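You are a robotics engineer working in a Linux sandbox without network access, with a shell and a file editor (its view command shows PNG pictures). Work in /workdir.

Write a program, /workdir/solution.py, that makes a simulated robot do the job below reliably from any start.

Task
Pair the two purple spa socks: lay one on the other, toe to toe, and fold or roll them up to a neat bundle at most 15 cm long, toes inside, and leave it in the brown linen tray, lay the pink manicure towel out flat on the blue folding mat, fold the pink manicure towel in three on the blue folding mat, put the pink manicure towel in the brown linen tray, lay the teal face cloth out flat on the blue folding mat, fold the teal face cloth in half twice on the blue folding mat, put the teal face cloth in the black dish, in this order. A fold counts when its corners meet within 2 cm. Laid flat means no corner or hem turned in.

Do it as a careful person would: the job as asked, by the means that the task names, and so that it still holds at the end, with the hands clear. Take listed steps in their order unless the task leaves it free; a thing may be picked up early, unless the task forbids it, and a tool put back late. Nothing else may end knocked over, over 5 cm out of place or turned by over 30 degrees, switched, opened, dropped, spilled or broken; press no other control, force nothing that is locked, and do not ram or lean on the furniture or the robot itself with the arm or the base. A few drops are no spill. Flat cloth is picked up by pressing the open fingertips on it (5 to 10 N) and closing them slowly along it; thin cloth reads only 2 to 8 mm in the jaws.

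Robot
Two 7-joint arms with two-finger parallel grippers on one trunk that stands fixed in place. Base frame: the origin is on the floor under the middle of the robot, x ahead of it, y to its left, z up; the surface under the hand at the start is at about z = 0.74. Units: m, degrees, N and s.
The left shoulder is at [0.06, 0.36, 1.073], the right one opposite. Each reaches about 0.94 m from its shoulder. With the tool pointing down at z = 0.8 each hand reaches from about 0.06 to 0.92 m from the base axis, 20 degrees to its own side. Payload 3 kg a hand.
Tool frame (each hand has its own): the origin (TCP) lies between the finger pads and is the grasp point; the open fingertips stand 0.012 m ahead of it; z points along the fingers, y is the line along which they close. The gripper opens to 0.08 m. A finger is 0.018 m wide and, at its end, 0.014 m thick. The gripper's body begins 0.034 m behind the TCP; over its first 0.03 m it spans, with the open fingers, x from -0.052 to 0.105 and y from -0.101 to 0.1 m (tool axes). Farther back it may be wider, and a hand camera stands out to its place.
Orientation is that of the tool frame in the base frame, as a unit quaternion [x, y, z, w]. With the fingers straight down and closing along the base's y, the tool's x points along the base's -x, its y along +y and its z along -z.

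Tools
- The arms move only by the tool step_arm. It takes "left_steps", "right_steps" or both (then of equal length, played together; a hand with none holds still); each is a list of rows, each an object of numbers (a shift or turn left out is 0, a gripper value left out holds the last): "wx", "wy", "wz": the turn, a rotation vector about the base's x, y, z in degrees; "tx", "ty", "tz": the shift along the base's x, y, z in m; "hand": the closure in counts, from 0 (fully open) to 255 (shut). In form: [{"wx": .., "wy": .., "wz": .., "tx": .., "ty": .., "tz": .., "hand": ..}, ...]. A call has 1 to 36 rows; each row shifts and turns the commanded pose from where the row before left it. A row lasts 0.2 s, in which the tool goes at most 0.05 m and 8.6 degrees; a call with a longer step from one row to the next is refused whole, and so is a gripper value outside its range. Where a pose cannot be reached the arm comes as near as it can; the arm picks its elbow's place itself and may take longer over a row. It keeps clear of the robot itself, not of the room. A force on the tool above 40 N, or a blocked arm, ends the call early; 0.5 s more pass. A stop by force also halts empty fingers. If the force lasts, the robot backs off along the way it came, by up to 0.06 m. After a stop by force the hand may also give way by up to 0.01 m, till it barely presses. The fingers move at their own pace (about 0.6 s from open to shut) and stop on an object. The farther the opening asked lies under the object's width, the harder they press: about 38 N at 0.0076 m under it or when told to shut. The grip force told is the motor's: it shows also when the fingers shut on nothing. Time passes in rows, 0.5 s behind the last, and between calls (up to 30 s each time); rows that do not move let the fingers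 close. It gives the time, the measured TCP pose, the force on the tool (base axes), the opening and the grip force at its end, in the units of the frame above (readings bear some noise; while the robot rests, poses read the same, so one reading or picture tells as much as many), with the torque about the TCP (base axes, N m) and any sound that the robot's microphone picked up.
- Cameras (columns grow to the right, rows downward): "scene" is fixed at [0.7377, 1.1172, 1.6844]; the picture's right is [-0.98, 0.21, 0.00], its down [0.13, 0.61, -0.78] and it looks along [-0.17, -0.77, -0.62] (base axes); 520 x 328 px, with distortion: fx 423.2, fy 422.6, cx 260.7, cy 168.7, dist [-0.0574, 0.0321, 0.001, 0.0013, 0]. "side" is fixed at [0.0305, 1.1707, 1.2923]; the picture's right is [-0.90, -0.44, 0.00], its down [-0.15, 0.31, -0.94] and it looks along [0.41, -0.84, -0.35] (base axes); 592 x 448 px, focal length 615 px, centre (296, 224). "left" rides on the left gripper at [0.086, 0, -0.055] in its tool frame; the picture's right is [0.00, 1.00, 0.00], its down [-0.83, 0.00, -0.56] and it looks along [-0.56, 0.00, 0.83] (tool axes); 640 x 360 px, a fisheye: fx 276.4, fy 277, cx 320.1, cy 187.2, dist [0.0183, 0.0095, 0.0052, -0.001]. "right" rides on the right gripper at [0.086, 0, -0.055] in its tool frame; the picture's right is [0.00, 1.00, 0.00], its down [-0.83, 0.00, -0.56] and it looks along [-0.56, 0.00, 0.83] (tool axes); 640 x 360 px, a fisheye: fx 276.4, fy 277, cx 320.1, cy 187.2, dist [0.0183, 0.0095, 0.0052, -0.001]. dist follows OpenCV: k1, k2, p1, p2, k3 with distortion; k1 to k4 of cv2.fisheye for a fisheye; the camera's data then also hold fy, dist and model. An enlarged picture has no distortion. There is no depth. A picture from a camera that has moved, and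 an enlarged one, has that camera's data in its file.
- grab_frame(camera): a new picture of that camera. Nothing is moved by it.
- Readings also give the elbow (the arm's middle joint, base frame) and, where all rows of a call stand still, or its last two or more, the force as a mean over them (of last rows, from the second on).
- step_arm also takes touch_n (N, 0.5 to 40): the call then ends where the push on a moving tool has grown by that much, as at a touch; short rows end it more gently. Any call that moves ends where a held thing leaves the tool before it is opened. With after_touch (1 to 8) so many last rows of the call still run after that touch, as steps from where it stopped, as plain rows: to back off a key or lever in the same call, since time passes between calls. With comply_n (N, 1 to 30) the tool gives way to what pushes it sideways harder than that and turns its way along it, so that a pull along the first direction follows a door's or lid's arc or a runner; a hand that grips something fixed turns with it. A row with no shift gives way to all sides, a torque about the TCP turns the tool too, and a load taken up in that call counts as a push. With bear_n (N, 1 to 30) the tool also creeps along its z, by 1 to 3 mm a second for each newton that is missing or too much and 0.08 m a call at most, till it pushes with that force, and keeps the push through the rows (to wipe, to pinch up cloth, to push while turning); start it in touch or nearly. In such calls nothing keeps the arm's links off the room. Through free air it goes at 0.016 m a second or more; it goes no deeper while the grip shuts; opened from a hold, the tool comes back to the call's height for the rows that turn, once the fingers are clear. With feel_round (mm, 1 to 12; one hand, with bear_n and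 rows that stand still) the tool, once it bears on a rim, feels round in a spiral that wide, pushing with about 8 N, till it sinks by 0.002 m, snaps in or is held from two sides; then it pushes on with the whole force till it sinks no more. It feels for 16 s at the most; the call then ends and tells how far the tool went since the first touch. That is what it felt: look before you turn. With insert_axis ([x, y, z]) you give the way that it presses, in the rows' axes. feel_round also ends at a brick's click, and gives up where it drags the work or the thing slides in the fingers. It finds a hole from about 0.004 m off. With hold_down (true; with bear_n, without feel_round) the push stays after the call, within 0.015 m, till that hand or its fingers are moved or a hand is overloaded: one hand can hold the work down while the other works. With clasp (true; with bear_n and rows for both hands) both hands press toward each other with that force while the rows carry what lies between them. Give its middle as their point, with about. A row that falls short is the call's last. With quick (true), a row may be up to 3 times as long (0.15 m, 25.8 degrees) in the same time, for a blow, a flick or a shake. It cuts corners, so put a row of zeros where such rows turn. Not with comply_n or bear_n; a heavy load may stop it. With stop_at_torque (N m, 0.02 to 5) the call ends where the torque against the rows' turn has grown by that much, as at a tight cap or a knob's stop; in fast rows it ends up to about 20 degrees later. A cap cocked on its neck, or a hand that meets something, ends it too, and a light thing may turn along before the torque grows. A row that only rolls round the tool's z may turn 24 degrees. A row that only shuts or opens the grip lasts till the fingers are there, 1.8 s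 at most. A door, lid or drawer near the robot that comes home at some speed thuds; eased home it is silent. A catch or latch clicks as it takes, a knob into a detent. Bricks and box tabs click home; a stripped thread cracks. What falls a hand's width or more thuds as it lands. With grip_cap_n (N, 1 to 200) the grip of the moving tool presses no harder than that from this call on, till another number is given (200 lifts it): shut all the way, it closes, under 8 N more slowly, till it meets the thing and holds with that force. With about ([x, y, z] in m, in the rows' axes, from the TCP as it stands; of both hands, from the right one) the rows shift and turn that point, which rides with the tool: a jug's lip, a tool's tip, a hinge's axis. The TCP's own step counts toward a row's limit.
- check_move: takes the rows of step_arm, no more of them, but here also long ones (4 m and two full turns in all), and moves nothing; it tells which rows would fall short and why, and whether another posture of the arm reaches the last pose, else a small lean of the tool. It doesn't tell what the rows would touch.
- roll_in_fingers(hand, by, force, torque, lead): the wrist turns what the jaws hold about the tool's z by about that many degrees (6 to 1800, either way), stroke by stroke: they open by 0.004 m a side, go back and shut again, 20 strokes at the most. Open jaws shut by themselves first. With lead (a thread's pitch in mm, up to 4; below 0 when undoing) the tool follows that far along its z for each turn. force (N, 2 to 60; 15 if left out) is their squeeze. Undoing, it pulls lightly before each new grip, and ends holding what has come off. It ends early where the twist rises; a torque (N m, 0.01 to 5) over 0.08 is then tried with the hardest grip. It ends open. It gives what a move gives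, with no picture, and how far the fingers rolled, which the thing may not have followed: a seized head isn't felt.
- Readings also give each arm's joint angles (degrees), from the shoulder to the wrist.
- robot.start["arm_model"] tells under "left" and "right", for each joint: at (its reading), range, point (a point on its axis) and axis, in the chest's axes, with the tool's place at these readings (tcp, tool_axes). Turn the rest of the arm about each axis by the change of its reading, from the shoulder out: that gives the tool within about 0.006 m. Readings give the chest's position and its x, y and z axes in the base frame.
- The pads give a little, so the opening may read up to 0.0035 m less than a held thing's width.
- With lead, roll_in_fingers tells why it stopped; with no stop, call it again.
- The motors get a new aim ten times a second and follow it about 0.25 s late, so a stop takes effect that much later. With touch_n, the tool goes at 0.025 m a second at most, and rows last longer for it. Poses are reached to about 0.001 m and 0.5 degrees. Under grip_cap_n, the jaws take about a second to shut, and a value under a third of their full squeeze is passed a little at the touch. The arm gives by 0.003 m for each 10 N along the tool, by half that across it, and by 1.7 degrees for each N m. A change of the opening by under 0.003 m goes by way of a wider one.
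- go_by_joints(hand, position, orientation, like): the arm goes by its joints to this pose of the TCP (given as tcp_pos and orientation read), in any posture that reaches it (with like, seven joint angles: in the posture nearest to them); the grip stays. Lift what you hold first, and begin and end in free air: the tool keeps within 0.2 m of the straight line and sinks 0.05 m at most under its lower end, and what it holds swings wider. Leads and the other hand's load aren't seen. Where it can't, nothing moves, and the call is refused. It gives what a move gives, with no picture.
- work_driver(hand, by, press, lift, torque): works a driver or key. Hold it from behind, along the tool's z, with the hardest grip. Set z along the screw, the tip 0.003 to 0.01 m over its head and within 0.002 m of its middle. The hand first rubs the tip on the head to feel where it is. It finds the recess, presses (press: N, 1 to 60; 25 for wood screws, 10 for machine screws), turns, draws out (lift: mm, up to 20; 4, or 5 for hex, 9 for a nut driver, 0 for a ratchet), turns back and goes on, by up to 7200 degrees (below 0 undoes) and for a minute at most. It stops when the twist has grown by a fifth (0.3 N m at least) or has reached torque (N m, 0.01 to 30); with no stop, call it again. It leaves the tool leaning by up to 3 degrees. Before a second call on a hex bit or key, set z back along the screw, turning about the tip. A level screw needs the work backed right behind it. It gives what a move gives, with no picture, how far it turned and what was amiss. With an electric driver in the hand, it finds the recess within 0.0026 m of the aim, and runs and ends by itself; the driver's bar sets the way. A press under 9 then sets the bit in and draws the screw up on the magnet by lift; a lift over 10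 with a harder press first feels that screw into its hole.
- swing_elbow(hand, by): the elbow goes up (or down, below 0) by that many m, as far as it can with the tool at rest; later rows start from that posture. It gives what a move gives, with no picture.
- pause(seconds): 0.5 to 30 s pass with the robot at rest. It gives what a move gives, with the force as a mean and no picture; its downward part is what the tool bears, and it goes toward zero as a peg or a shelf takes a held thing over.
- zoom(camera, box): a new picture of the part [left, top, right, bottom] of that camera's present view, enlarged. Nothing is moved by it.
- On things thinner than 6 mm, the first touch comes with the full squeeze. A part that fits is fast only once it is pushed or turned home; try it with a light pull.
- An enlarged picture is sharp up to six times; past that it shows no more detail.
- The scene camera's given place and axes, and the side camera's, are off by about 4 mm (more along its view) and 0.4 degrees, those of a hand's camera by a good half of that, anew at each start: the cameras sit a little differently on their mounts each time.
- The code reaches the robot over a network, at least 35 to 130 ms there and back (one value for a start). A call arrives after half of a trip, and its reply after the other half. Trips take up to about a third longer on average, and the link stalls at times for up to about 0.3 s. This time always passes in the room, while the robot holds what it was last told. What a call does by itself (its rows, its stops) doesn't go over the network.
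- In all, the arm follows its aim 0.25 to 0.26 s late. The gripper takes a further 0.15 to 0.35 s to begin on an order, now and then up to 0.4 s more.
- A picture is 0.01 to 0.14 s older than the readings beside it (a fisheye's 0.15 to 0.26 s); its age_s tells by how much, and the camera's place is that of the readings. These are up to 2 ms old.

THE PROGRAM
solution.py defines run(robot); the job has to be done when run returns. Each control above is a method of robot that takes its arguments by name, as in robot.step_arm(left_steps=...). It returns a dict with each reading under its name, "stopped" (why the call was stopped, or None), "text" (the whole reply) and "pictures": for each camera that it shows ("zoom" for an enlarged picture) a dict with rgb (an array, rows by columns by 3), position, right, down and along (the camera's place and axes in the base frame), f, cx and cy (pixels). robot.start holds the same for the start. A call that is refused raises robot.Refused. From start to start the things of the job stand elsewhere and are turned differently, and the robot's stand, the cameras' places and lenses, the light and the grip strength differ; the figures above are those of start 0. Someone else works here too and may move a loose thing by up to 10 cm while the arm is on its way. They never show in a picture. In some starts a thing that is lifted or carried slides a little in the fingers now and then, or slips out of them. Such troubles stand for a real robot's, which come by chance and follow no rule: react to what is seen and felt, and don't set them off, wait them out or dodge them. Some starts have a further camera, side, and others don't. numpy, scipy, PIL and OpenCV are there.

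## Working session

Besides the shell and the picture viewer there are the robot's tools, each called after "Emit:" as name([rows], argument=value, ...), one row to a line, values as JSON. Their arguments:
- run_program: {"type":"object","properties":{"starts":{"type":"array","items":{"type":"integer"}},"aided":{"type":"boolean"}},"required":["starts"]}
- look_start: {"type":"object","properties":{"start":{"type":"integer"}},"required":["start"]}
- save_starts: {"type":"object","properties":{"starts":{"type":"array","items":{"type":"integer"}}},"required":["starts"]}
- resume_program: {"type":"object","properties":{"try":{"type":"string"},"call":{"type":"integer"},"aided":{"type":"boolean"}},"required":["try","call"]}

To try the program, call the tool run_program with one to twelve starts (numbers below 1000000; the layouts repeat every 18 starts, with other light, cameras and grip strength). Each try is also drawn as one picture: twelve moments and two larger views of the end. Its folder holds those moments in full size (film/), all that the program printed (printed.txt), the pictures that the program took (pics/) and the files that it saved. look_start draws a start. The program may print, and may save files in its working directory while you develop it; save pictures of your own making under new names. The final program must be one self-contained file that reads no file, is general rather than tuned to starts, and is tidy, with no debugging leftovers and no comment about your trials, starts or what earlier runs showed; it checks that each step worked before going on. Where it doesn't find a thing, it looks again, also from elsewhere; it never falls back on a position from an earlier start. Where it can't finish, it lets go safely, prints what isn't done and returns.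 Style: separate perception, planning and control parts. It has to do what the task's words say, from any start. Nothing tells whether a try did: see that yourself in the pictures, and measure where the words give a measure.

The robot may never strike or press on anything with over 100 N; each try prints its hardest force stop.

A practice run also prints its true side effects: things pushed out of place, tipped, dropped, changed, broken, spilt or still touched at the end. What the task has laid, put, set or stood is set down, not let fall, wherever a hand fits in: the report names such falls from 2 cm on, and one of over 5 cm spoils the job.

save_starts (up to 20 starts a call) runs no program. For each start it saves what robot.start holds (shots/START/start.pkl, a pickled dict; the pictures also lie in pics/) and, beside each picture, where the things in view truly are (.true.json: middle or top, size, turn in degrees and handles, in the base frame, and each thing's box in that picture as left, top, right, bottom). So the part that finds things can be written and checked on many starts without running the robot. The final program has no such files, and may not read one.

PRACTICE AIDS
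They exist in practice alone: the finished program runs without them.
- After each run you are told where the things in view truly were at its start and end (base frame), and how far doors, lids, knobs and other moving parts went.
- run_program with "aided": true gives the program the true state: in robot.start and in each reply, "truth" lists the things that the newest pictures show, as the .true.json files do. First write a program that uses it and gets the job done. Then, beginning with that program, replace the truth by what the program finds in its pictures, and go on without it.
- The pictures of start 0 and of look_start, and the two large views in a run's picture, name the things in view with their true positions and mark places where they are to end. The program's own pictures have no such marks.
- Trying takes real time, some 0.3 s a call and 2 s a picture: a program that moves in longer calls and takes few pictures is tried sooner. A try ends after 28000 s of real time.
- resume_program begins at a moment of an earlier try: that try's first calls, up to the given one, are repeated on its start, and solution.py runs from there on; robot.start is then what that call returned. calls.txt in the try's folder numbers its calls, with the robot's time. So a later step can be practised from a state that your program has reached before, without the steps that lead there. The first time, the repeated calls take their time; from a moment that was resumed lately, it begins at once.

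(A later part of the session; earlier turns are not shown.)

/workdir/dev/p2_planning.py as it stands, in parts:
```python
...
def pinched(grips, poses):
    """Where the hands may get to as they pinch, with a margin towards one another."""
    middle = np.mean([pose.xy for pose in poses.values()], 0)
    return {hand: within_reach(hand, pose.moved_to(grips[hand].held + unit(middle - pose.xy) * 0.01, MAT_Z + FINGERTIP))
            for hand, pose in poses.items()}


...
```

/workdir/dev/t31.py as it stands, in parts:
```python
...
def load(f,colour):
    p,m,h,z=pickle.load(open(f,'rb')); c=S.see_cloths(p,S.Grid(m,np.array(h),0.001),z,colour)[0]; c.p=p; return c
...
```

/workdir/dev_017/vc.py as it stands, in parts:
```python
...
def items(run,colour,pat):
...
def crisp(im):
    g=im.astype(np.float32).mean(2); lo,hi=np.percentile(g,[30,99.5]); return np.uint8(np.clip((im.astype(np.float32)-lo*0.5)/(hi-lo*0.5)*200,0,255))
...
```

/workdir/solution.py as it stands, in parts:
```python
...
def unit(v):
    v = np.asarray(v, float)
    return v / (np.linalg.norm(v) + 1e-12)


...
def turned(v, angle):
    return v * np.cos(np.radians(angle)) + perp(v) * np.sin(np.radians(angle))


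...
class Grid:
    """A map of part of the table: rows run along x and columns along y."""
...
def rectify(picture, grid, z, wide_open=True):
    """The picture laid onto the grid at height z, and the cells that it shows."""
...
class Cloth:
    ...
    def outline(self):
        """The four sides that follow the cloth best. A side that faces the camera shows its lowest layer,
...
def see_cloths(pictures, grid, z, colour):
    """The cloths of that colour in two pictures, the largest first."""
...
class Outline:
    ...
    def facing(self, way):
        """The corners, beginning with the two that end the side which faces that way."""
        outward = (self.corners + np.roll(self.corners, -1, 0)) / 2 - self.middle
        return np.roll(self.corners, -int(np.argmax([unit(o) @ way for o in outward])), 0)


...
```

View /workdir/v/a.png

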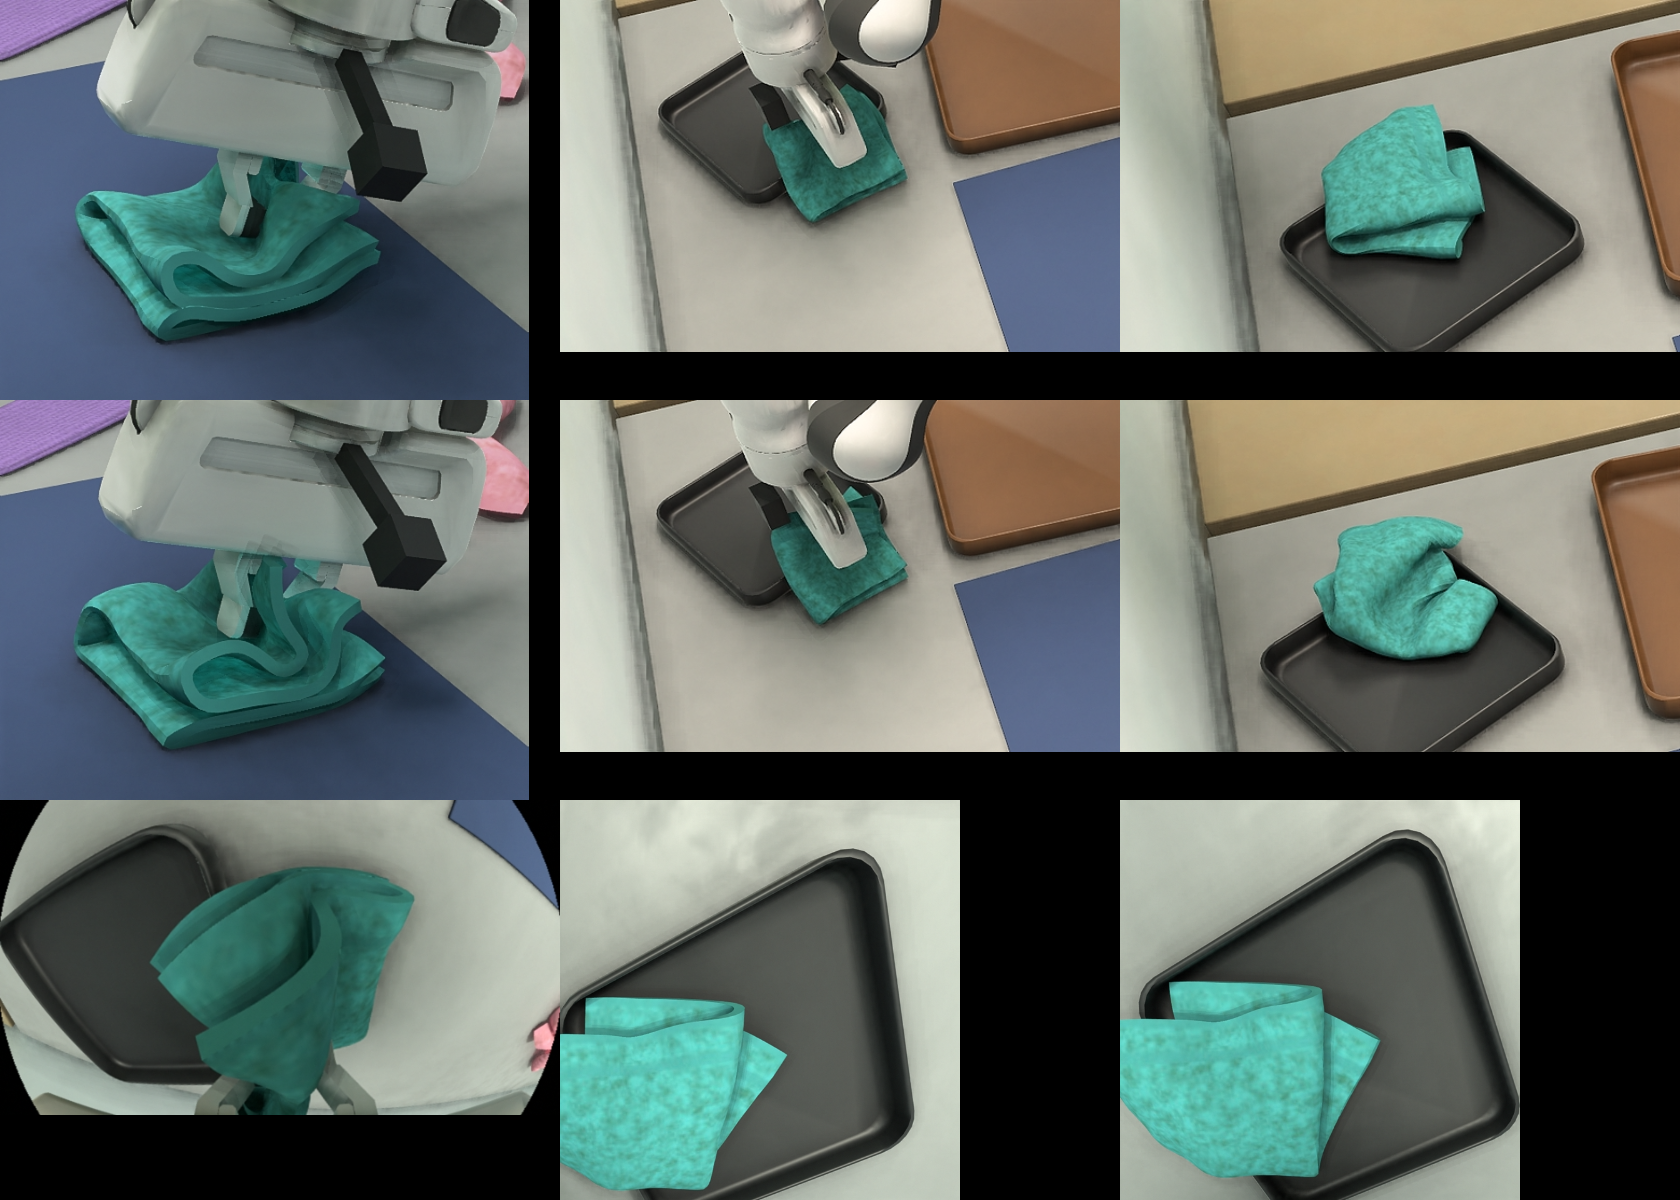

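```bash
cd /workdir/dev; cat > t32.py <<'E'
import cv2,pickle,numpy as np,glob,re,sys
ims=[];pins=[]
for run in sorted(glob.glob('/workdir/runs/'+sys.argv[1])):
    L=open(run+'/log.txt').read(); modes=re.findall(r'VERDICT (\w+)',L); fs=sorted(glob.glob(run+'/d*nearblack.pkl'))
    for m,f in zip(modes,fs):
        if m[0]=='C':
            im=pickle.load(open(f,'rb'))[0]['rgb'][130:,170:470,::-1].copy(); im=cv2.resize(im,None,fx=1.2,fy=1.2); im=np.uint8(255*(im/255.)**0.7); cv2.putText(im,run[-2:]+m,(3,15),0,0.5,(0,255,255),1); ims.append(im)
    for m,f in zip(modes,sorted(glob.glob(run+'/m*pinched.png'))):
        if m[0]=='C':
            im=cv2.resize(cv2.imread(f),(360,276)); cv2.putText(im,run[-2:]+m,(3,15),0,0.5,(0,255,255),1); pins.append(im)
ims+=[ims[0]*0]*(-len(ims)%5); ims+=pins; ims+=[ims[0]*0]*(-len(ims)%5); cv2.imwrite('/workdir/v/a.png',np.vstack([np.hstack(ims[i:i+5]) for i in range(0,len(ims),5)]))
E
python3 t32.py '018_*'
```

```text
(no output)
```

View /workdir/v/a.png

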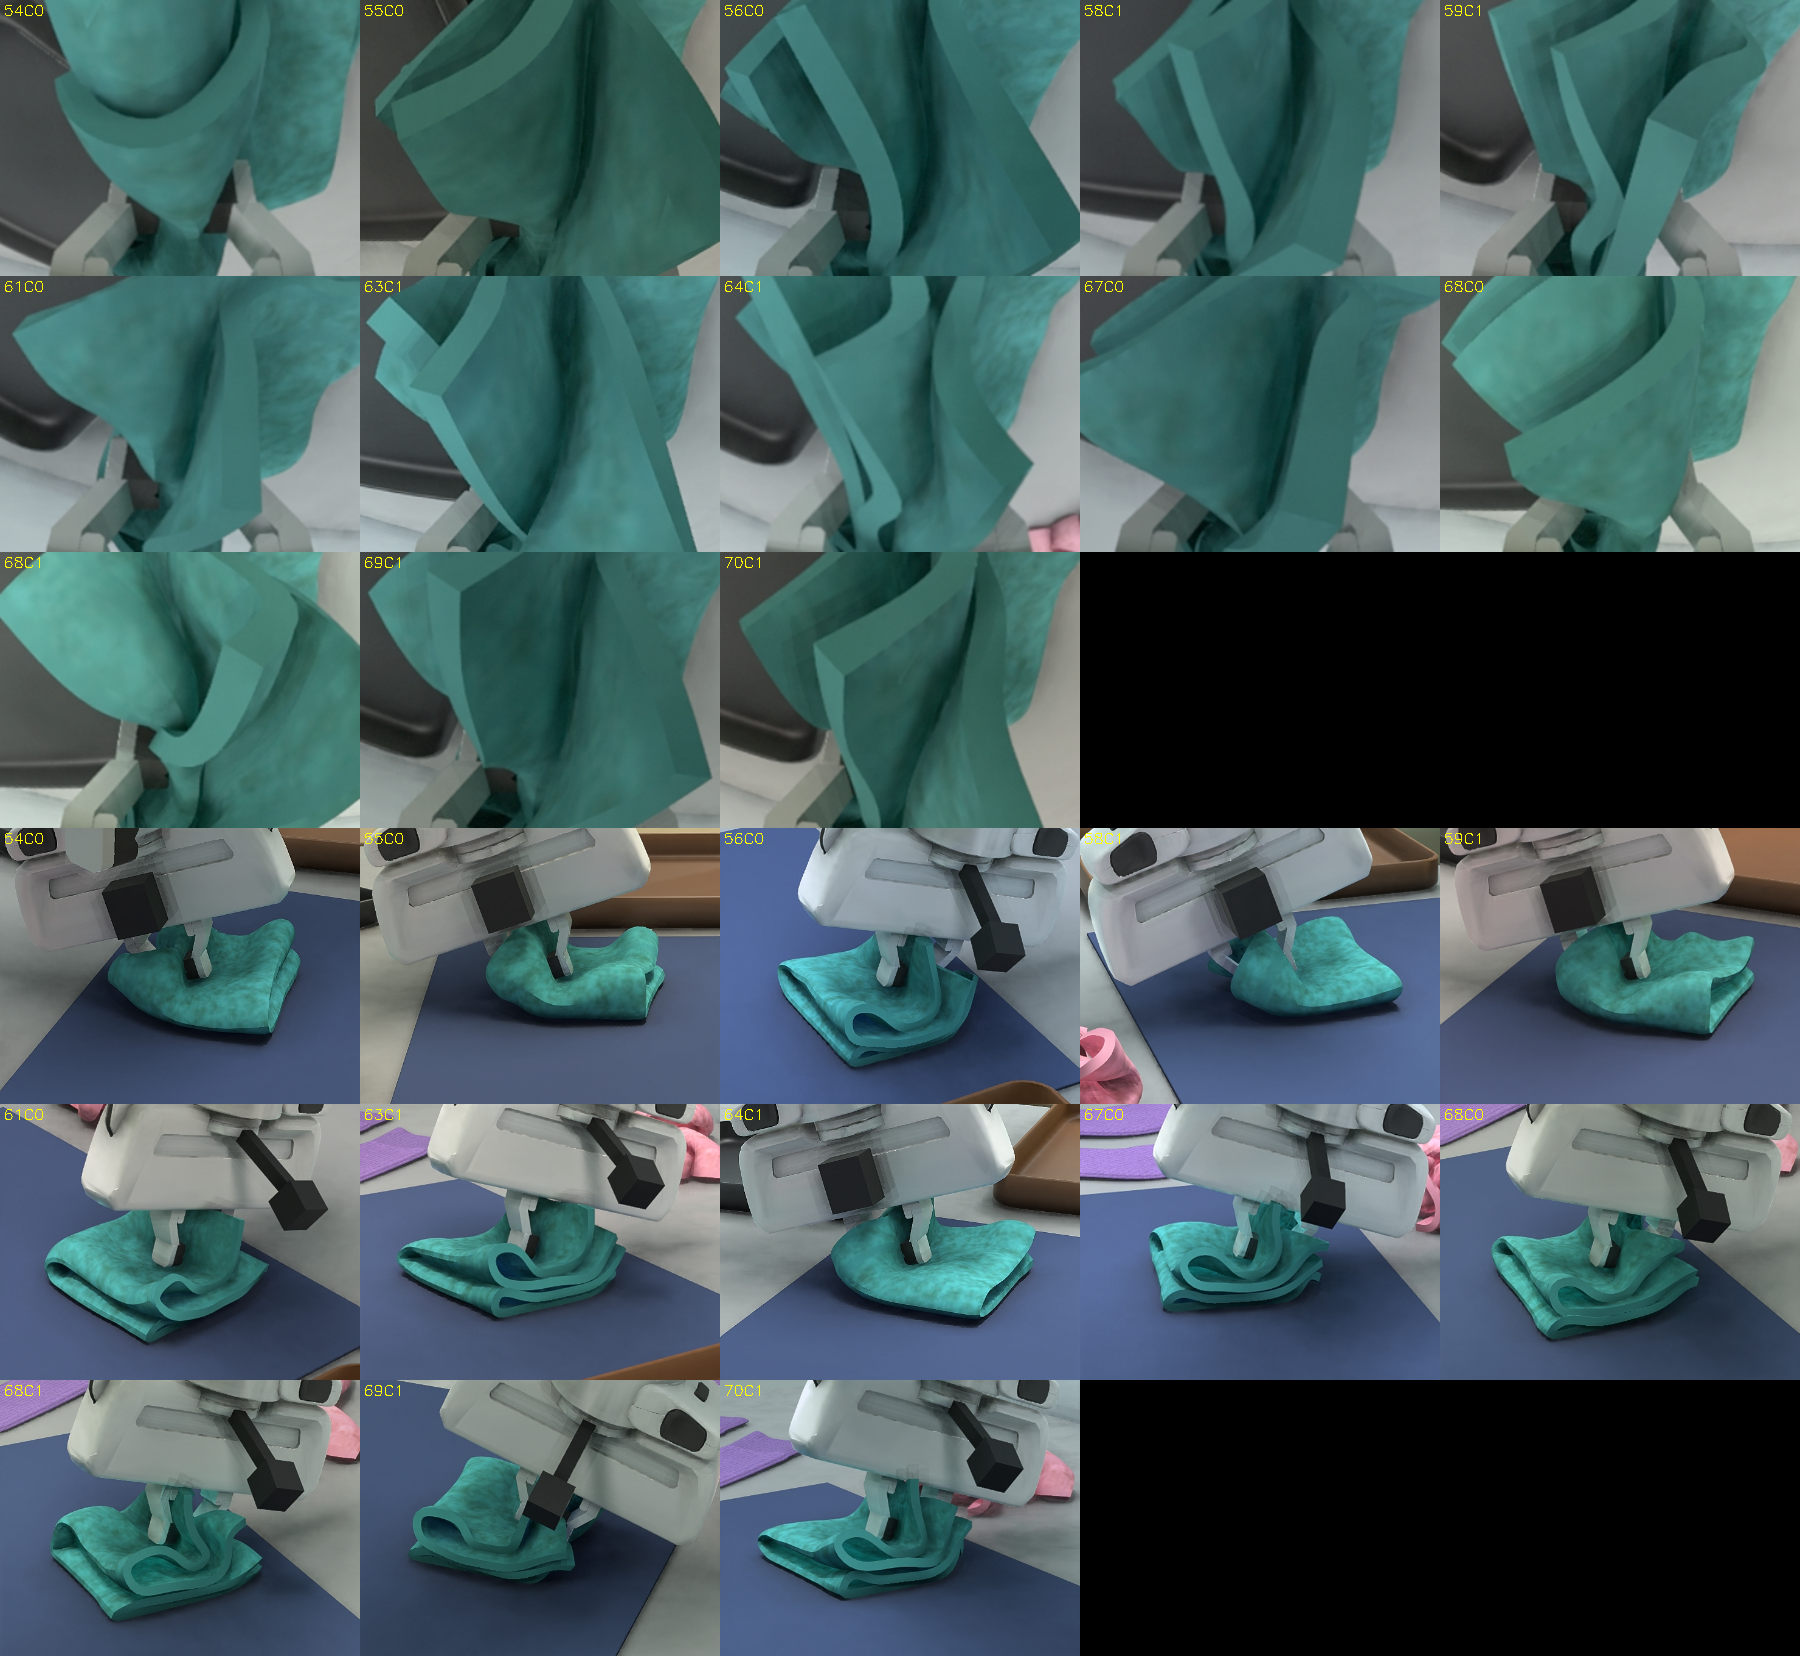

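```bash
cd /workdir/dev; cat > t33.py <<'E'
# open corner close-ups before / after the tow
import sys,glob,pickle,re,numpy as np,cv2
sys.path.insert(0,'/workdir'); import solution as S
from solution import *
from vc import items,crisp
S.note=lambda *a:None
def load(f,colour):
    p,m,h,z=pickle.load(open(f,'rb')); c=S.see_cloths(p,S.Grid(m,np.array(h),0.001),z,colour)[0]; c.p=p; return c
px=300; ims=[]
def pic(f,lab,turn):
    c=load(f,'teal'); q=c.outline.facing(turned(Y,turn))[3]; g=S.Grid(q+unit(c.outline.middle-q)*0.02,0.04,0.08/px); im=crisp(S.rectify(c.p[0],g,0.755)[0]).copy()
    e=(c.eye[:2]-q)/(c.eye[2]-0.755)*0.01; cv2.arrowedLine(im,(40,40),tuple(int(v) for v in 40+e[::-1]/g.cell),(255,255,255),1)
    im=cv2.warpAffine(im,cv2.getRotationMatrix2D((px/2,px/2),-turn,1),(px,px))
    n=int(0.02/g.cell); cv2.line(im,(4,px-22),(4+n,px-22),(255,255,0),2); cv2.putText(im,lab+' par %s'%(turned(e,-turn)*1000).round(),(3,px-5),0,0.45,(255,255,0),1); ims.append(im)
for run in sorted(glob.glob('/workdir/runs/'+sys.argv[1])):
    L=open(run+'/log.txt').read(); ms=re.findall(r'STOWED turn (-?\d+).*\n.*VERDICT (\w+) (\w+)',L); it=items(run,'teal','.'); s=run.split('start')[1]; n=0
    for k in range(1,len(it)):
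        if it[k][1].endswith('stowed'):
            t,m,ok=ms[n]; n+=1
            if re.match(sys.argv[2],m) and s not in ('54','61','68'): pic(it[k-1][0],s+' before',0); pic(it[k][0],s+' '+m,int(t))
C=6; ims+=[ims[0]*0]*(-len(ims)%C); cv2.imwrite('/workdir/v/a.png',np.vstack([np.hstack(ims[i:i+C]) for i in range(0,len(ims),C)])[...,::-1])
E
python3 t33.py '018_*' C
```

```text
(no output)
```

View /workdir/v/a.png

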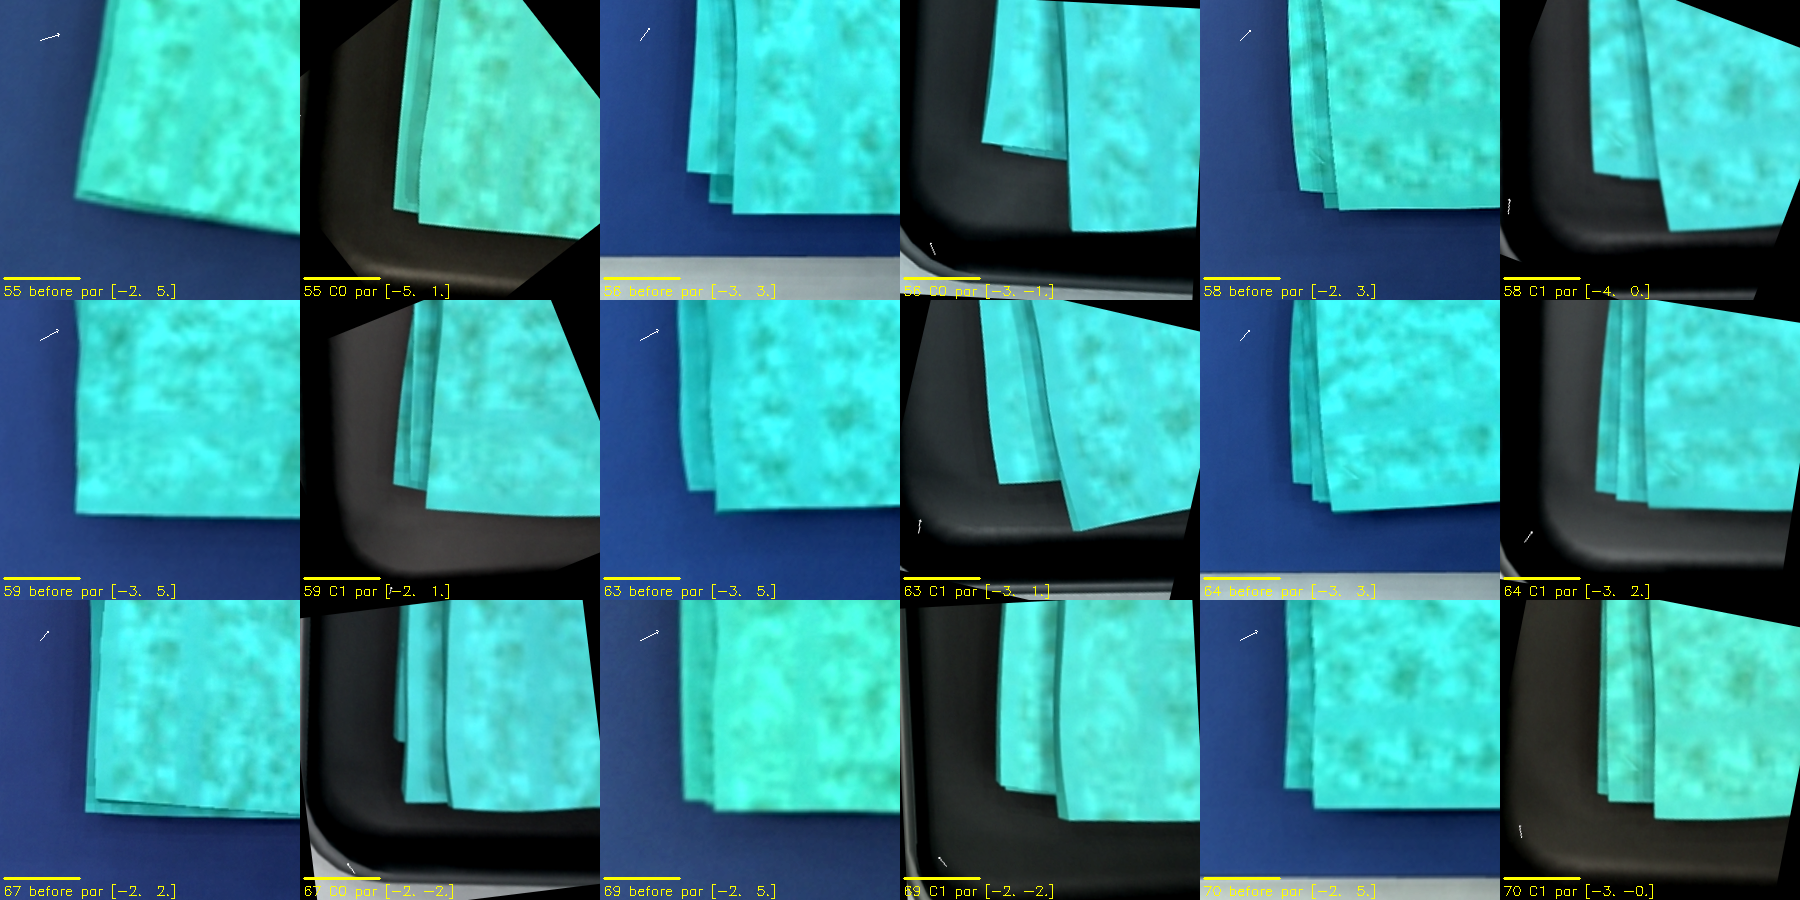

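```bash
cd /workdir/dev; python3 - <<'E'
import glob,re
for run in sorted(glob.glob('/workdir/runs/018_*')):
    out=run[-2:]
    for l in open(run+'/log.txt'):
        if 'CYCLE' in l: out+='\n   '+l.split()[-1]+':'
        m=re.search(r'FLAP (\d) (None|\[\[.*?\]\]) gap (\S+) misfit (\S+) .* (None|\[[^\]]*\])$',l.strip())
        if m:
            e=eval(m[2]); out+=' f%s(%s raw%s g%d%s)'%(m[1],'None' if e is None else '%d,%d|%d'%(e[0][0],e[1][0],e[0][1]),m[5].replace('.','').replace('  ',' ').replace('[ ','['),1000*float(m[3]),' m%d'%(1000*float(m[4])) if float(m[4])>0.015 else '')
        if 'off place' in l: out+=' FLAT'
    print(out)
E
python3 t25.py '018_*' | tail -16 | cut -c1-220; grep -h "stopped\|lag\|twisted\|by joints\|out of reach" ../runs/018_*/log.txt | sed 's/^\[[0-9|s]*\] //' | cut -c1-150
```

```text
54
   A0: FLAT f0(None rawNone g-1000 m103) FLAT f0(-3,-12|0 raw[-5 -10] g15) f0(-3,-3|-1 raw[-3 -0] g10) f1(-4,6|-3 raw[-5 6] g13)
   B0: FLAT f0(1,-4|1 raw[1 -4] g10) f1(0,-7|1 raw[-11 -7] g14) f1(-3,-9|1 raw[-10 -8] g15) f1(-2,-7|-1 raw[-10 -7] g13)
   C0: FLAT f0(-5,-6|0 raw[-8 -6] g11) f1(-8,-5|-2 raw[-6 -4] g15) f1(-7,-3|0 raw[-5 -3] g14)
   A1: FLAT f0(1,-2|-1 raw[1 -2] g9) f1(-7,-5|-5 raw[-12 -1] g14)
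55
   B0: FLAT f0(8,-5|8 raw[8 5] g18) f0(7,-5|0 raw[6 11] g12) f1(-1,-8|9 raw[-1 -1] g17) f1(1,2|7 raw[-1 2] g12)
   C0: FLAT FLAT f0(4,0|-1 raw[4 0] g11) f1(4,4|3 raw[3 5] g11)
   A0: FLAT f0(8,-4|-1 raw[8 -4] g13) f1(2,-4|4 raw[2 -4] g12)
   B1: FLAT f0(2,-5|-1 raw[2 -5] g11) f1(5,-1|4 raw[5 -1] g12)
56
   C0: FLAT f0(-3,-8|-2 raw[-2 -8] g14) f0(2,-3|-1 raw[2 -3] g10) f1(-8,-6|7 raw[-11 -5] g17) f1(-8,-3|7 raw[-10 -3] g16) f1(-6,-2|9 raw[-9 -3] g16)
   A0: FLAT f0(5,-6|4 raw[5 -6] g14) f1(-4,-4|7 raw[-3 -3] g13)
   B0: FLAT f0(-7,-2|-1 raw[4 -11] g12) f0(-5,-5|-1 raw[8 -14] g11) f1(-5,-3|-2 raw[-9 -7] g12)
58
   B1: FLAT f0(-2,-3|0 raw[-2 -6] g9) f1(-7,-7|3 raw[-17 -1] g14)
   C1: FLAT f0(-1,-6|-4 raw[-1 -7] g14) f0(0,-1|0 raw[0 -1] g8) f1(-10,-1|-1 raw[-9 -1] g16) f1(-10,-1|0 raw[-7 -1] g16) f1(-8,0|1 raw[-6 0] g15) f1(-6,-1|3 raw[-3 -1] g13)
   A1: FLAT f0(-5,-1|-1 raw[-5 -2] g11) f1(-8,6|0 raw[-4 6] g14) f1(-9,7|1 raw[-2 7] g16) f1(-9,6|2 raw[1 6] g16) f1(-8,7|4 raw[3 7] g15)
   B0: FLAT f0(-3,-5|-2 raw[-8 -5] g12) f1(-6,-8|-2 raw[-6 -3] g15) f1(-3,5|-2 raw[-2 6] g12)
59
   C1: FLAT f0(3,0|3 raw[3 -0] g12) f1(-4,3|-2 raw[-4 3] g11)
   A1: FLAT f0(-9,-3|-4 raw[-12  1] g16) f0(-1,4|0 raw[-1 4] g10) f1(-11,-5|-3 raw[-15 -5] g18) f1(-9,-3|-4 raw[-10 -3] g16) f1(-4,0|-3 raw[-5 -0] g12)
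   B1: FLAT f0(20,-1|-1 raw[20 -1] g23) FLAT FLAT f0(1,1|0 raw[0 1] g8) f1(-3,-3|7 raw[-8 -2] g12)
61
   B0: FLAT f0(5,0|1 raw[5 -0] g11) f1(0,-6|6 raw[-5 -2] g14)
   C0: FLAT f0(1,-1|-4 raw[1 -1] g12) f1(-6,-4|5 raw[1 5] g14)
   A0: FLAT f0(-1,-5|-1 raw[-1 -10] g11) f1(-1,-6|-3 raw[-2 -1] g13)
   B1: FLAT f0(0,-2|3 raw[0 -2] g11) f1(3,3|0 raw[3 3] g10)
63
   A1: FLAT f0(0,0|2 raw[0 0] g10) f1(-3,8|3 raw[-4 8] g15)
   B1: FLAT f0(-9,-19|1 raw[-13 -16] g22) f0(-2,-2|0 raw[-4 -2] g9) f1(4,-4|3 raw[4 -4] g12)
   C1: FLAT f0(2,-21|1 raw[2 -20] g24) f0(2,-9|0 raw[2 0] g13 m16) f0(2,8|-2 raw[2 8] g13 m16) f1(-4,-5|0 raw[-8 -5] g12)
   A0: FLAT f0(12,-1|-1 raw[12 -1] g16) f1(-5,-5|7 raw[0 -7] g14)
64
   B1: FLAT f0(9,-3|1 raw[9 6] g14) f1(0,-1|10 raw[-6 -1] g13)
   C1: FLAT f0(None rawNone g-1000) f0(45,18|9 raw[45 18] g49 m16) FLAT f0(-2,15|-5 raw[12 14] g21) FLAT f0(6,-3|-1 raw[6 -3] g12) f1(-6,-10|1 raw[-13 -9] g17) f1(-7,-6|-1 raw[-10 -5] g14) f1(-5,-4|-1 raw[-8 -3] g12)
   A1:
   done'):
67
   B0: FLAT f0(0,-4|1 raw[1 -4] g11) f1(-7,-9|4 raw[-5 -9] g16) f1(-6,-6|5 raw[1 -6] g14)
   C0: FLAT f0(6,-3|-3 raw[6 -3] g13) f1(0,-9|3 raw[-0 -5] g16) f1(0,-6|2 raw[0 -1] g13)
   A0: FLAT f0(-4,-4|-3 raw[-5 -4] g12) f1(-10,-5|-3 raw[-6 -1] g17) f1(-11,1|-2 raw[0 1] g18) f1(-9,1|0 raw[3 1] g16) f1(-10,1|-1 raw[3 1] g16)
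68
   C0: FLAT f0(-1,-6|-3 raw[-1 -5] g13) f1(-12,-1|3 raw[-11 -0] g19) f1(-8,-3|6 raw[-7 -3] g16) f1(-7,0|6 raw[-4 -0] g15)
   A0: FLAT f0(4,-5|14 raw[3 -5] g22 m18) f0(4,3|0 raw[4 3] g10) f1(2,10|-2 raw[2 10] g17)
   B0: FLAT f0(0,-1|-5 raw[-0 -1] g13) f1(-7,0|-3 raw[-4 0] g14)
   C1: FLAT f0(2,-4|-4 raw[2 -4] g12) f1(-7,-5|-1 raw[-7 1] g14) f1(0,3|-2 raw[-6 3] g10)
69
   A1: FLAT f0(2,0|-2 raw[2 -0] g10) f1(-1,1|-5 raw[-11  1] g10)
   B1: FLAT f0(-4,-3|-1 raw[-4 -3] g10) f1(-5,-5|-3 raw[-5 -1] g12)
   C1: FLAT f0(0,-2|-1 raw[-0 -2] g10) f1(-3,0|2 raw[-6 -0] g10)
   A0: FLAT f0(-5,-2|-3 raw[-9 -2] g13) f1(-9,3|-6 raw[-8 3] g17) f1(-8,1|-2 raw[-5 1] g15) f1(-8,2|-2 raw[-5 2] g15) f1(-7,2|0 raw[-3 2] g14)
   B0: FLAT f0(-3,-13|5 raw[-3 -10] g19) f0(-1,2|-2 raw[-1 2] g10) f1(1,1|-3 raw[-5 1] g8)
70
   B1: FLAT f0(2,-2|-3 raw[2 -2] g11) f1(-5,-7|-3 raw[-4 1] g14)
   C1: FLAT f0(1,-3|2 raw[1 -3] g10) f1(-3,0|-3 raw[-10  1] g10)
   A1: FLAT f0(0,-3|1 raw[-0 -3] g10) f1(-5,-4|1 raw[-5 -4] g11)
   B0: FLAT f0(-3,-1|-1 raw[-4 -1] g9) f1(-2,0|0 raw[-4 -0] g9)
pink spreads 0 no laying 0
  failed 
teal spreads 142 no laying 13
  span 0.00-0.16 n 5 before 0.45 after 0.55 good 1 42>39 44>41 42>53 52>89 43>53
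  span 0.16-0.18 n 13 before 0.50 after 0.63 good 1 45>59 40>63 34>56 49>66 60>90 51>71 54>60 41>41 45>35 75>76 42>38 54>73 57>83
  span 0.18-0.20 n 20 before 0.48 after 0.65 good 5 47>64 52>91 43>36 41>39 40>74 37>34 52>65 66>93 44>42 50>84 34>89 53>97 41>40 55>75 48>41 44>80 71>95 38>41 52>71 40>47
  span 0.20-0.22 n 19 before 0.58 after 0.78 good 11 41>49 48>73 73>92 73>97 41>56 56>88 58>63 59>93 65>95 61>95 50>51 70>95 72>96 59>67 60>94 50>55 59>93 42>35 52>95
  span 0.22-0.26 n 72 before 0.63 after 0.79 good 38 92>95 96>94 90>95 49>63 63>95 43>63 63>95 66>91 91>96 88>97 68>71 71>98 95>97 53>58 63>62 74>97 63>47 56>99 43>45 53>64 64>94 45>55 55>96 40>52 47>61 61>95 47>50 47>57
  failed 54:5 49>48 [0.0047, 0.0001] 55:15 50>50 None 55:16 50>50 None 55:45 64>64 None 55:46 64>62 [0.0046, 0.0039] 59:17 40>41 None 59:47 66>61 [0.0065, 0.0063] 59:48 61>54 [0.0057, 0.0047] 63:21 65>59 [0.0011, 0.0046]
  unfurled 119 empty 8 after 0.47 33>33 33>41 31>43 43>49 39>43 39>66 33>73 38>50 48>41 42>68 43>47 62>52 37>46 46>35 35>53 62>49 49>43 36>41 39>40x 38>37 34>40 40>45 47>35 35>34 32>47 47>33 33>43 45>52 52>53x 39>45 41>4
  plucked 22 empty 6 after 0.42 50>48 40>43 29>40 28>40 27>27 50>41 51>44 54>55x 42>43x 43>36 20>34 33>34x 54>54x 54>56 52>40 30>40 41>47 39>39x 39>39 39>30 28>28x 28>47
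  stroked 30 empty 0 after 0.98 95>96 94>97 95>96 95>97 95>97 96>97 97>98 98>98 91>95 93>98 94>97 95>97 95>97 95>97 93>97 90>97 97>97 95>98 95>97 95>97 96>97 95>97 94>96 97>98 93>97 95>97 95>98 96>99 94>96 95>97
out of reach {'left': (array([  0.77  ,  -0.086 ,   0.7645, -82.5697,  25.    ,   0.6796]), 0.712512320594241)}
twisted left 0.087 [-105.9, -35.2, 125.7, 79.2, 36.0, 100.6, 19.7]
by joints left [25.7, 24.7, 12.2, 81.6, 8.3, 91.7, 36.5] 0.017
twisted right 0.202 [-138.7, 49.0, 131.7, 145.7, -35.9, 75.1, -14.3]
by joints right [23.7, -38.5, -34.9, 147.1, -22.9, 67.8, -25.8] 0.13
twisted right 0.164 [116.3, 42.8, -137.8, 146.4, 29.1, 70.6, -70.2]
by joints right [23.9, -38.5, -35.3, 146.9, -22.7, 67.7, -25.5] 0.128
twisted left 0.097 [-101.8, -35.6, 117.1, 80.5, 37.8, 103.6, 16.7]
by joints left [24.6, 21.7, 10.9, 82.6, 8.7, 94.0, 34.8] 0.014
twisted left 0.105 [-100.3, -34.6, 119.4, 90.6, 36.6, 94.7, 13.5]
by joints left [25.5, 21.0, 8.5, 92.4, 9.1, 85.4, 31.8] 0.007
twisted right 0.19 [-141.4, 47.1, 133.6, 146.1, -33.9, 73.6, -16.5]
by joints right [23.6, -38.6, -34.7, 147.2, -23.1, 67.6, -25.7] 0.126
stopped: stopped in row 5 (left hand): the force on the tool passed its limit at 40 N (the readings are from after the stop); the commanded
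twisted left 0.13 [-85.8, -36.6, 106.0, 91.9, 41.7, 100.2, 16.1]
by joints left [27.9, 15.9, 11.2, 94.5, 10.8, 87.3, 37.2] 0.011
twisted right 0.199 [-140.3, 48.1, 132.5, 145.9, -34.6, 74.1, -15.6]
by joints right [20.1, -37.3, -32.0, 147.3, -20.6, 66.7, -28.0] 0.113
stopped: stopped in row 3 (right hand): the arm was blocked (forearm on the other arm); the commanded pose is now the measured one
stopped: stopped in row 2 (left hand): the arm was blocked (arm near the other arm); the commanded pose is now the measured one
stopped: stopped in row 4 (left hand): the arm was blocked (hand on something outside); the commanded pose is now the measured one
twisted left 0.108 [-89.0, -31.3, 112.6, 92.2, 36.8, 97.4, 19.0]
by joints left [28.2, 15.8, 10.9, 94.3, 10.7, 87.6, 37.0] 0.01
twisted left 0.049 [-107.7, -19.7, 139.8, 93.4, 23.7, 91.3, 27.8]
by joints left [29.3, 16.1, 9.9, 93.8, 10.9, 88.2, 37.0] 0.013
stopped: stopped in row 6 (right hand): the arm was blocked (forearm on the other arm); the commanded pose is now the measured one
stopped: stopped in row 1 (right hand): the arm was blocked (forearm on the other arm); the commanded pose is now the measured one
twisted left 0.06 [-102.8, -21.4, 133.3, 93.2, 26.0, 92.1, 26.1]
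by joints left [28.6, 15.8, 10.4, 94.2, 10.8, 87.7, 37.1] 0.009
stopped: stopped in row 24 (left hand): the held thing left the tool; the commanded pose is now the measured one
twisted left 0.085 [-103.4, -29.7, 122.0, 87.8, 31.9, 98.0, 15.8]
by joints left [22.0, 18.9, 11.1, 89.4, 8.6, 90.9, 31.5] 0.015
twisted left 0.095 [-100.8, -30.1, 119.2, 88.9, 32.5, 97.9, 15.2]
by joints left [24.5, 17.8, 8.3, 90.7, 9.4, 90.1, 31.5] 0.009
stopped: stopped in row 6 (right hand): the held thing left the tool; the commanded pose is now the measured one
twisted left 0.113 [-97.5, -34.9, 112.6, 87.9, 37.2, 100.5, 12.3]
by joints left [24.9, 18.4, 7.9, 90.0, 9.1, 90.5, 31.0] 0.008
twisted right 0.205 [-138.1, 49.7, 131.5, 145.6, -36.4, 75.7, -14.1]
by joints right [13.3, -35.1, -25.7, 147.5, -16.3, 65.8, -31.8] 0.091
twisted left 0.085 [-104.4, -28.6, 123.5, 88.2, 30.5, 97.3, 16.2]
by joints left [24.6, 18.3, 7.6, 90.0, 9.2, 90.4, 30.8] 0.01
twisted left 0.071 [-107.9, -25.7, 129.7, 88.9, 27.5, 95.8, 18.5]
by joints left [24.7, 18.1, 7.9, 90.1, 9.5, 90.5, 31.2] 0.012
stopped: stopped in row 3 (right hand): the held thing left the tool; the commanded pose is now the measured one
twisted left 0.098 [-101.1, -31.4, 118.7, 87.8, 33.4, 99.0, 14.8]
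by joints left [25.2, 18.6, 7.5, 89.7, 9.2, 90.9, 31.3] 0.008
twisted left 0.144 [-86.0, -43.4, 100.2, 88.2, 47.9, 105.9, 13.1]
by joints left [28.1, 16.8, 11.0, 92.1, 10.9, 88.6, 37.2] 0.012
stopped: stopped in row 7 (right hand): the held thing left the tool; the commanded pose is now the measured one
twisted right 0.25 [-128.8, 58.7, 125.9, 144.6, -44.5, 82.3, -7.2]
by joints right [23.6, -38.6, -34.9, 147.4, -23.2, 67.4, -26.1] 0.124
twisted left 0.15 [-83.7, -45.3, 97.4, 89.8, 49.7, 106.4, 12.0]
by joints left [28.4, 15.9, 11.1, 93.8, 11.0, 87.6, 37.1] 0.009
twisted left 0.169 [-83.0, -49.1, 93.8, 89.7, 52.9, 109.1, 10.1]
by joints left [28.0, 15.7, 11.5, 94.0, 11.0, 87.7, 37.3] 0.012
twisted right 0.194 [-141.3, 47.3, 133.2, 146.1, -34.0, 73.3, -16.2]
by joints right [23.6, -38.6, -35.2, 147.3, -23.0, 67.4, -25.7] 0.128
twisted left 0.102 [-93.7, -29.2, 116.6, 97.8, 33.5, 92.0, 15.2]
by joints left [26.0, 15.6, 8.6, 99.6, 10.2, 83.7, 31.9] 0.01
stopped: stopped in row 4 (right hand): the arm was blocked; the commanded pose is now the measured one
twisted left 0.051 [-107.4, -20.4, 139.4, 92.7, 24.4, 91.5, 28.1]
by joints left [27.1, 16.5, 12.8, 93.5, 10.3, 87.6, 38.3] 0.015
twisted right 0.199 [-140.1, 48.0, 132.6, 145.8, -34.5, 74.4, -15.6]
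by joints right [23.7, -38.6, -34.8, 147.0, -22.7, 68.1, -26.0] 0.125
twisted left 0.097 [-91.7, -29.1, 117.2, 91.9, 34.7, 96.1, 21.1]
by joints left [27.8, 16.6, 11.6, 93.4, 10.9, 87.8, 37.4] 0.01
twisted left 0.124 [-86.2, -36.3, 106.9, 91.3, 41.7, 100.0, 16.6]
by joints left [29.1, 16.2, 10.4, 93.9, 11.0, 87.4, 37.1] 0.011
stopped: stopped in row 1 (right hand): the arm was blocked; the commanded pose is now the measured one
stopped: stopped in row 3 (left hand): the arm was blocked (arm near the other arm); the commanded pose is now the measured one
stopped: stopped in row 1 (left hand): the arm was blocked (arm near the other arm); the commanded pose is now the measured one
stopped: stopped in row 3 (left hand): the arm was blocked (arm near the other arm); the commanded pose is now the measured one
twisted left 0.091 [-92.5, -28.2, 118.7, 91.9, 33.7, 95.4, 21.5]
by joints left [28.2, 16.2, 11.5, 93.9, 10.6, 87.1, 37.5] 0.013
twisted left 0.124 [-96.6, -39.7, 108.0, 86.3, 41.7, 103.2, 10.0]
by joints left [22.5, 19.3, 10.7, 89.3, 8.2, 90.3, 31.9] 0.015
stopped: stopped in row 4 (right hand): the held thing left the tool; the commanded pose is now the measured one
twisted left 0.087 [-103.1, -29.2, 122.5, 88.8, 31.4, 96.6, 16.0]
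by joints left [25.1, 18.4, 7.6, 90.5, 9.3, 89.3, 31.0] 0.009
twisted left 0.129 [-96.4, -39.8, 107.8, 86.3, 41.9, 103.3, 9.8]
by joints left [22.8, 19.4, 10.3, 88.9, 8.4, 90.6, 31.8] 0.013
twisted left 0.132 [-86.8, -39.0, 104.5, 89.7, 43.5, 102.7, 14.9]
by joints left [27.6, 16.8, 11.3, 92.6, 10.6, 88.8, 37.0] 0.015
twisted left 0.071 [-99.2, -23.7, 127.5, 92.3, 28.7, 93.4, 24.3]
by joints left [27.4, 16.1, 11.3, 93.6, 10.7, 87.8, 37.0] 0.013
twisted right 0.2 [-140.2, 48.4, 132.5, 146.0, -34.8, 74.0, -15.5]
by joints right [16.8, -36.3, -29.3, 147.5, -18.2, 66.1, -29.9] 0.102
stopped: stopped in row 3 (right hand): the held thing left the tool; the commanded pose is now the measured one
twisted left 0.055 [-106.2, -20.8, 136.9, 92.3, 24.9, 92.2, 26.8]
by joints left [27.7, 16.2, 11.1, 93.3, 10.5, 88.3, 37.0] 0.013
twisted right 0.2 [-138.9, 48.8, 131.8, 145.7, -35.6, 75.0, -14.9]
by joints right [16.6, -36.0, -28.8, 147.5, -18.3, 66.2, -29.8] 0.102
twisted left 0.112 [-89.5, -32.8, 111.6, 90.7, 37.9, 99.0, 18.2]
by joints left [27.1, 16.4, 11.8, 93.1, 10.5, 88.3, 37.0] 0.011
stopped: stopped in row 3 (right hand): the held thing left the tool; the commanded pose is now the measured one
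twisted left 0.11 [-85.9, -28.1, 107.2, 98.6, 33.8, 95.6, 15.2]
by joints left [3.6, 13.0, 33.0, 100.5, 6.2, 86.4, 36.3] 0.028
twisted left 0.098 [-87.1, -25.7, 109.8, 99.0, 31.6, 94.5, 16.3]
by joints left [4.6, 12.5, 31.9, 100.8, 6.5, 86.2, 35.5] 0.027
twisted right 0.247 [-130.0, 57.5, 126.5, 144.7, -43.2, 81.4, -7.9]
by joints right [19.9, -37.1, -31.8, 147.3, -20.2, 67.0, -28.0] 0.112
stopped: stopped in row 11 (left hand): the held thing left the tool; the commanded pose is now the measured one
twisted left 0.081 [-91.8, -22.2, 116.5, 98.6, 28.1, 93.2, 18.7]
by joints left [12.3, 12.4, 23.5, 99.8, 7.8, 87.0, 34.2] 0.019
twisted left 0.068 [-95.9, -18.9, 122.6, 99.4, 25.2, 91.4, 21.3]
by joints left [4.9, 12.8, 31.6, 100.5, 6.5, 86.3, 35.7] 0.029
twisted right 0.201 [-139.6, 48.5, 132.1, 145.9, -35.2, 74.5, -15.2]
by joints right [20.2, -37.4, -32.2, 147.5, -20.5, 66.6, -28.1] 0.115
twisted left 0.166 [-81.4, -43.8, 93.1, 97.1, 46.7, 104.7, 6.4]
by joints left [2.4, 12.9, 34.3, 100.9, 6.2, 86.1, 36.2] 0.033
twisted left 0.049 [-103.6, -15.4, 132.3, 100.3, 21.7, 89.3, 24.0]
by joints left [3.6, 12.6, 33.0, 101.0, 6.3, 85.8, 35.7] 0.033
twisted left 0.057 [-98.4, -16.9, 137.2, 119.2, 26.7, 68.8, 23.8]
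by joints left [30.2, 12.8, 11.1, 120.0, 13.1, 64.8, 33.5] 0.008
stopped: stopped in row 3 (right hand): the arm was blocked (forearm on the other arm); the commanded pose is now the measured one
stopped: stopped in row 4 (left hand): the arm was blocked (forearm on the other arm); the commanded pose is now the measured one
stopped: stopped in row 4 (right hand): the arm was blocked; the commanded pose is now the measured one
stopped: stopped in row 13 (right hand): the held thing left the tool; the commanded pose is now the measured one
stopped: stopped in row 12 (left hand): the arm was blocked (arm near the other arm); the commanded pose is now the measured one
twisted right 0.188 [-142.2, 46.9, 134.0, 146.1, -33.3, 73.3, -17.2]
by joints right [23.4, -38.7, -34.7, 147.1, -22.9, 67.9, -26.4] 0.128
twisted left 0.064 [-113.2, -36.4, 137.0, 70.6, 33.9, 101.6, 26.7]
by joints left [29.8, 30.4, 11.8, 72.1, 8.3, 95.0, 40.5] 0.017
twisted left 0.109 [-105.0, -40.9, 120.0, 84.3, 40.6, 97.2, 11.8]
by joints left [23.6, 26.2, 10.2, 86.6, 7.7, 86.1, 31.8] 0.014
stopped: stopped in row 6 (right hand): the held thing left the tool; the commanded pose is now the measured one
twisted left 0.108 [-97.6, -32.7, 118.3, 93.6, 35.8, 93.4, 14.5]
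by joints left [24.4, 19.1, 10.3, 95.5, 9.1, 84.2, 32.7] 0.01
twisted left 0.115 [-87.9, -34.1, 109.8, 91.2, 39.3, 98.8, 17.8]
by joints left [28.0, 16.4, 11.5, 93.6, 10.4, 87.6, 37.4] 0.015
twisted right 0.211 [-136.9, 50.4, 130.4, 145.6, -37.3, 76.1, -13.3]
by joints right [20.1, -37.0, -32.0, 147.2, -20.3, 67.0, -28.2] 0.114
twisted right 0.243 [-130.6, 56.8, 126.8, 144.7, -42.6, 80.9, -8.8]
by joints right [-130.6, 56.8, 126.8, 144.7, -42.6, 80.9, -8.8] 0.243
twisted right 0.221 [-135.1, 52.2, 129.4, 145.4, -38.9, 77.2, -11.7]
by joints right [20.0, -37.1, -31.9, 147.3, -20.6, 66.6, -28.0] 0.114
stopped: stopped in row 1 (left hand): the arm was blocked (arm near the other arm); the commanded pose is now the measured one
stopped: stopped in row 1 (left hand): the arm was blocked (arm near the other arm); the commanded pose is now the measured one
stopped: stopped in row 1 (left hand): the arm was blocked (arm near the other arm); the commanded pose is now the measured one
stopped: stopped in row 1 (left hand): the arm was blocked (arm near the other arm); the commanded pose is now the measured one
by joints left [23.6, -38.8, -34.8, 147.3, -23.0, 67.7, -25.7] 0.127
stopped: stopped in row 6 (left hand): the force on the tool passed its limit at 40 N (the readings are from after the stop); the commanded
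twisted left 0.072 [-110.7, -39.5, 131.3, 68.9, 38.2, 103.4, 24.9]
by joints left [30.1, 31.0, 11.3, 71.2, 8.8, 95.0, 40.3] 0.017
twisted left 0.104 [-104.0, -37.9, 120.8, 85.3, 38.1, 96.9, 13.5]
by joints left [23.2, 24.4, 11.3, 87.5, 7.2, 86.8, 32.5] 0.018
twisted left 0.083 [-106.8, -41.9, 124.3, 69.8, 42.1, 104.6, 22.8]
by joints left [29.7, 30.2, 11.9, 72.7, 8.2, 94.0, 40.4] 0.018
twisted right 0.191 [-140.8, 47.7, 133.0, 146.0, -34.2, 73.8, -15.8]
by joints right [19.9, -37.4, -31.9, 147.6, -20.5, 66.4, -27.9] 0.114
twisted left 0.104 [-101.7, -49.3, 111.1, 69.2, 52.1, 109.6, 18.8]
by joints left [29.9, 30.8, 11.7, 72.4, 8.3, 94.3, 40.1] 0.017
stopped: stopped in row 5 (right hand): the arm was blocked; the commanded pose is now the measured one
twisted left 0.074 [-110.2, -39.0, 131.4, 70.4, 37.6, 102.4, 24.4]
by joints left [30.0, 30.8, 11.4, 72.2, 8.4, 94.4, 39.7] 0.016
twisted left 0.103 [-102.9, -47.1, 114.9, 69.5, 49.2, 108.0, 19.8]
by joints left [30.0, 30.9, 11.4, 72.3, 8.7, 94.4, 40.0] 0.016
twisted right 0.197 [-140.2, 47.6, 132.7, 145.6, -34.3, 74.4, -15.7]
by joints right [23.6, -38.3, -34.8, 147.0, -22.5, 67.9, -25.7] 0.124
twisted left 0.076 [-110.3, -40.0, 130.7, 69.5, 38.6, 103.0, 24.6]
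by joints left [30.1, 31.3, 11.3, 71.6, 8.6, 94.4, 40.2] 0.018
```

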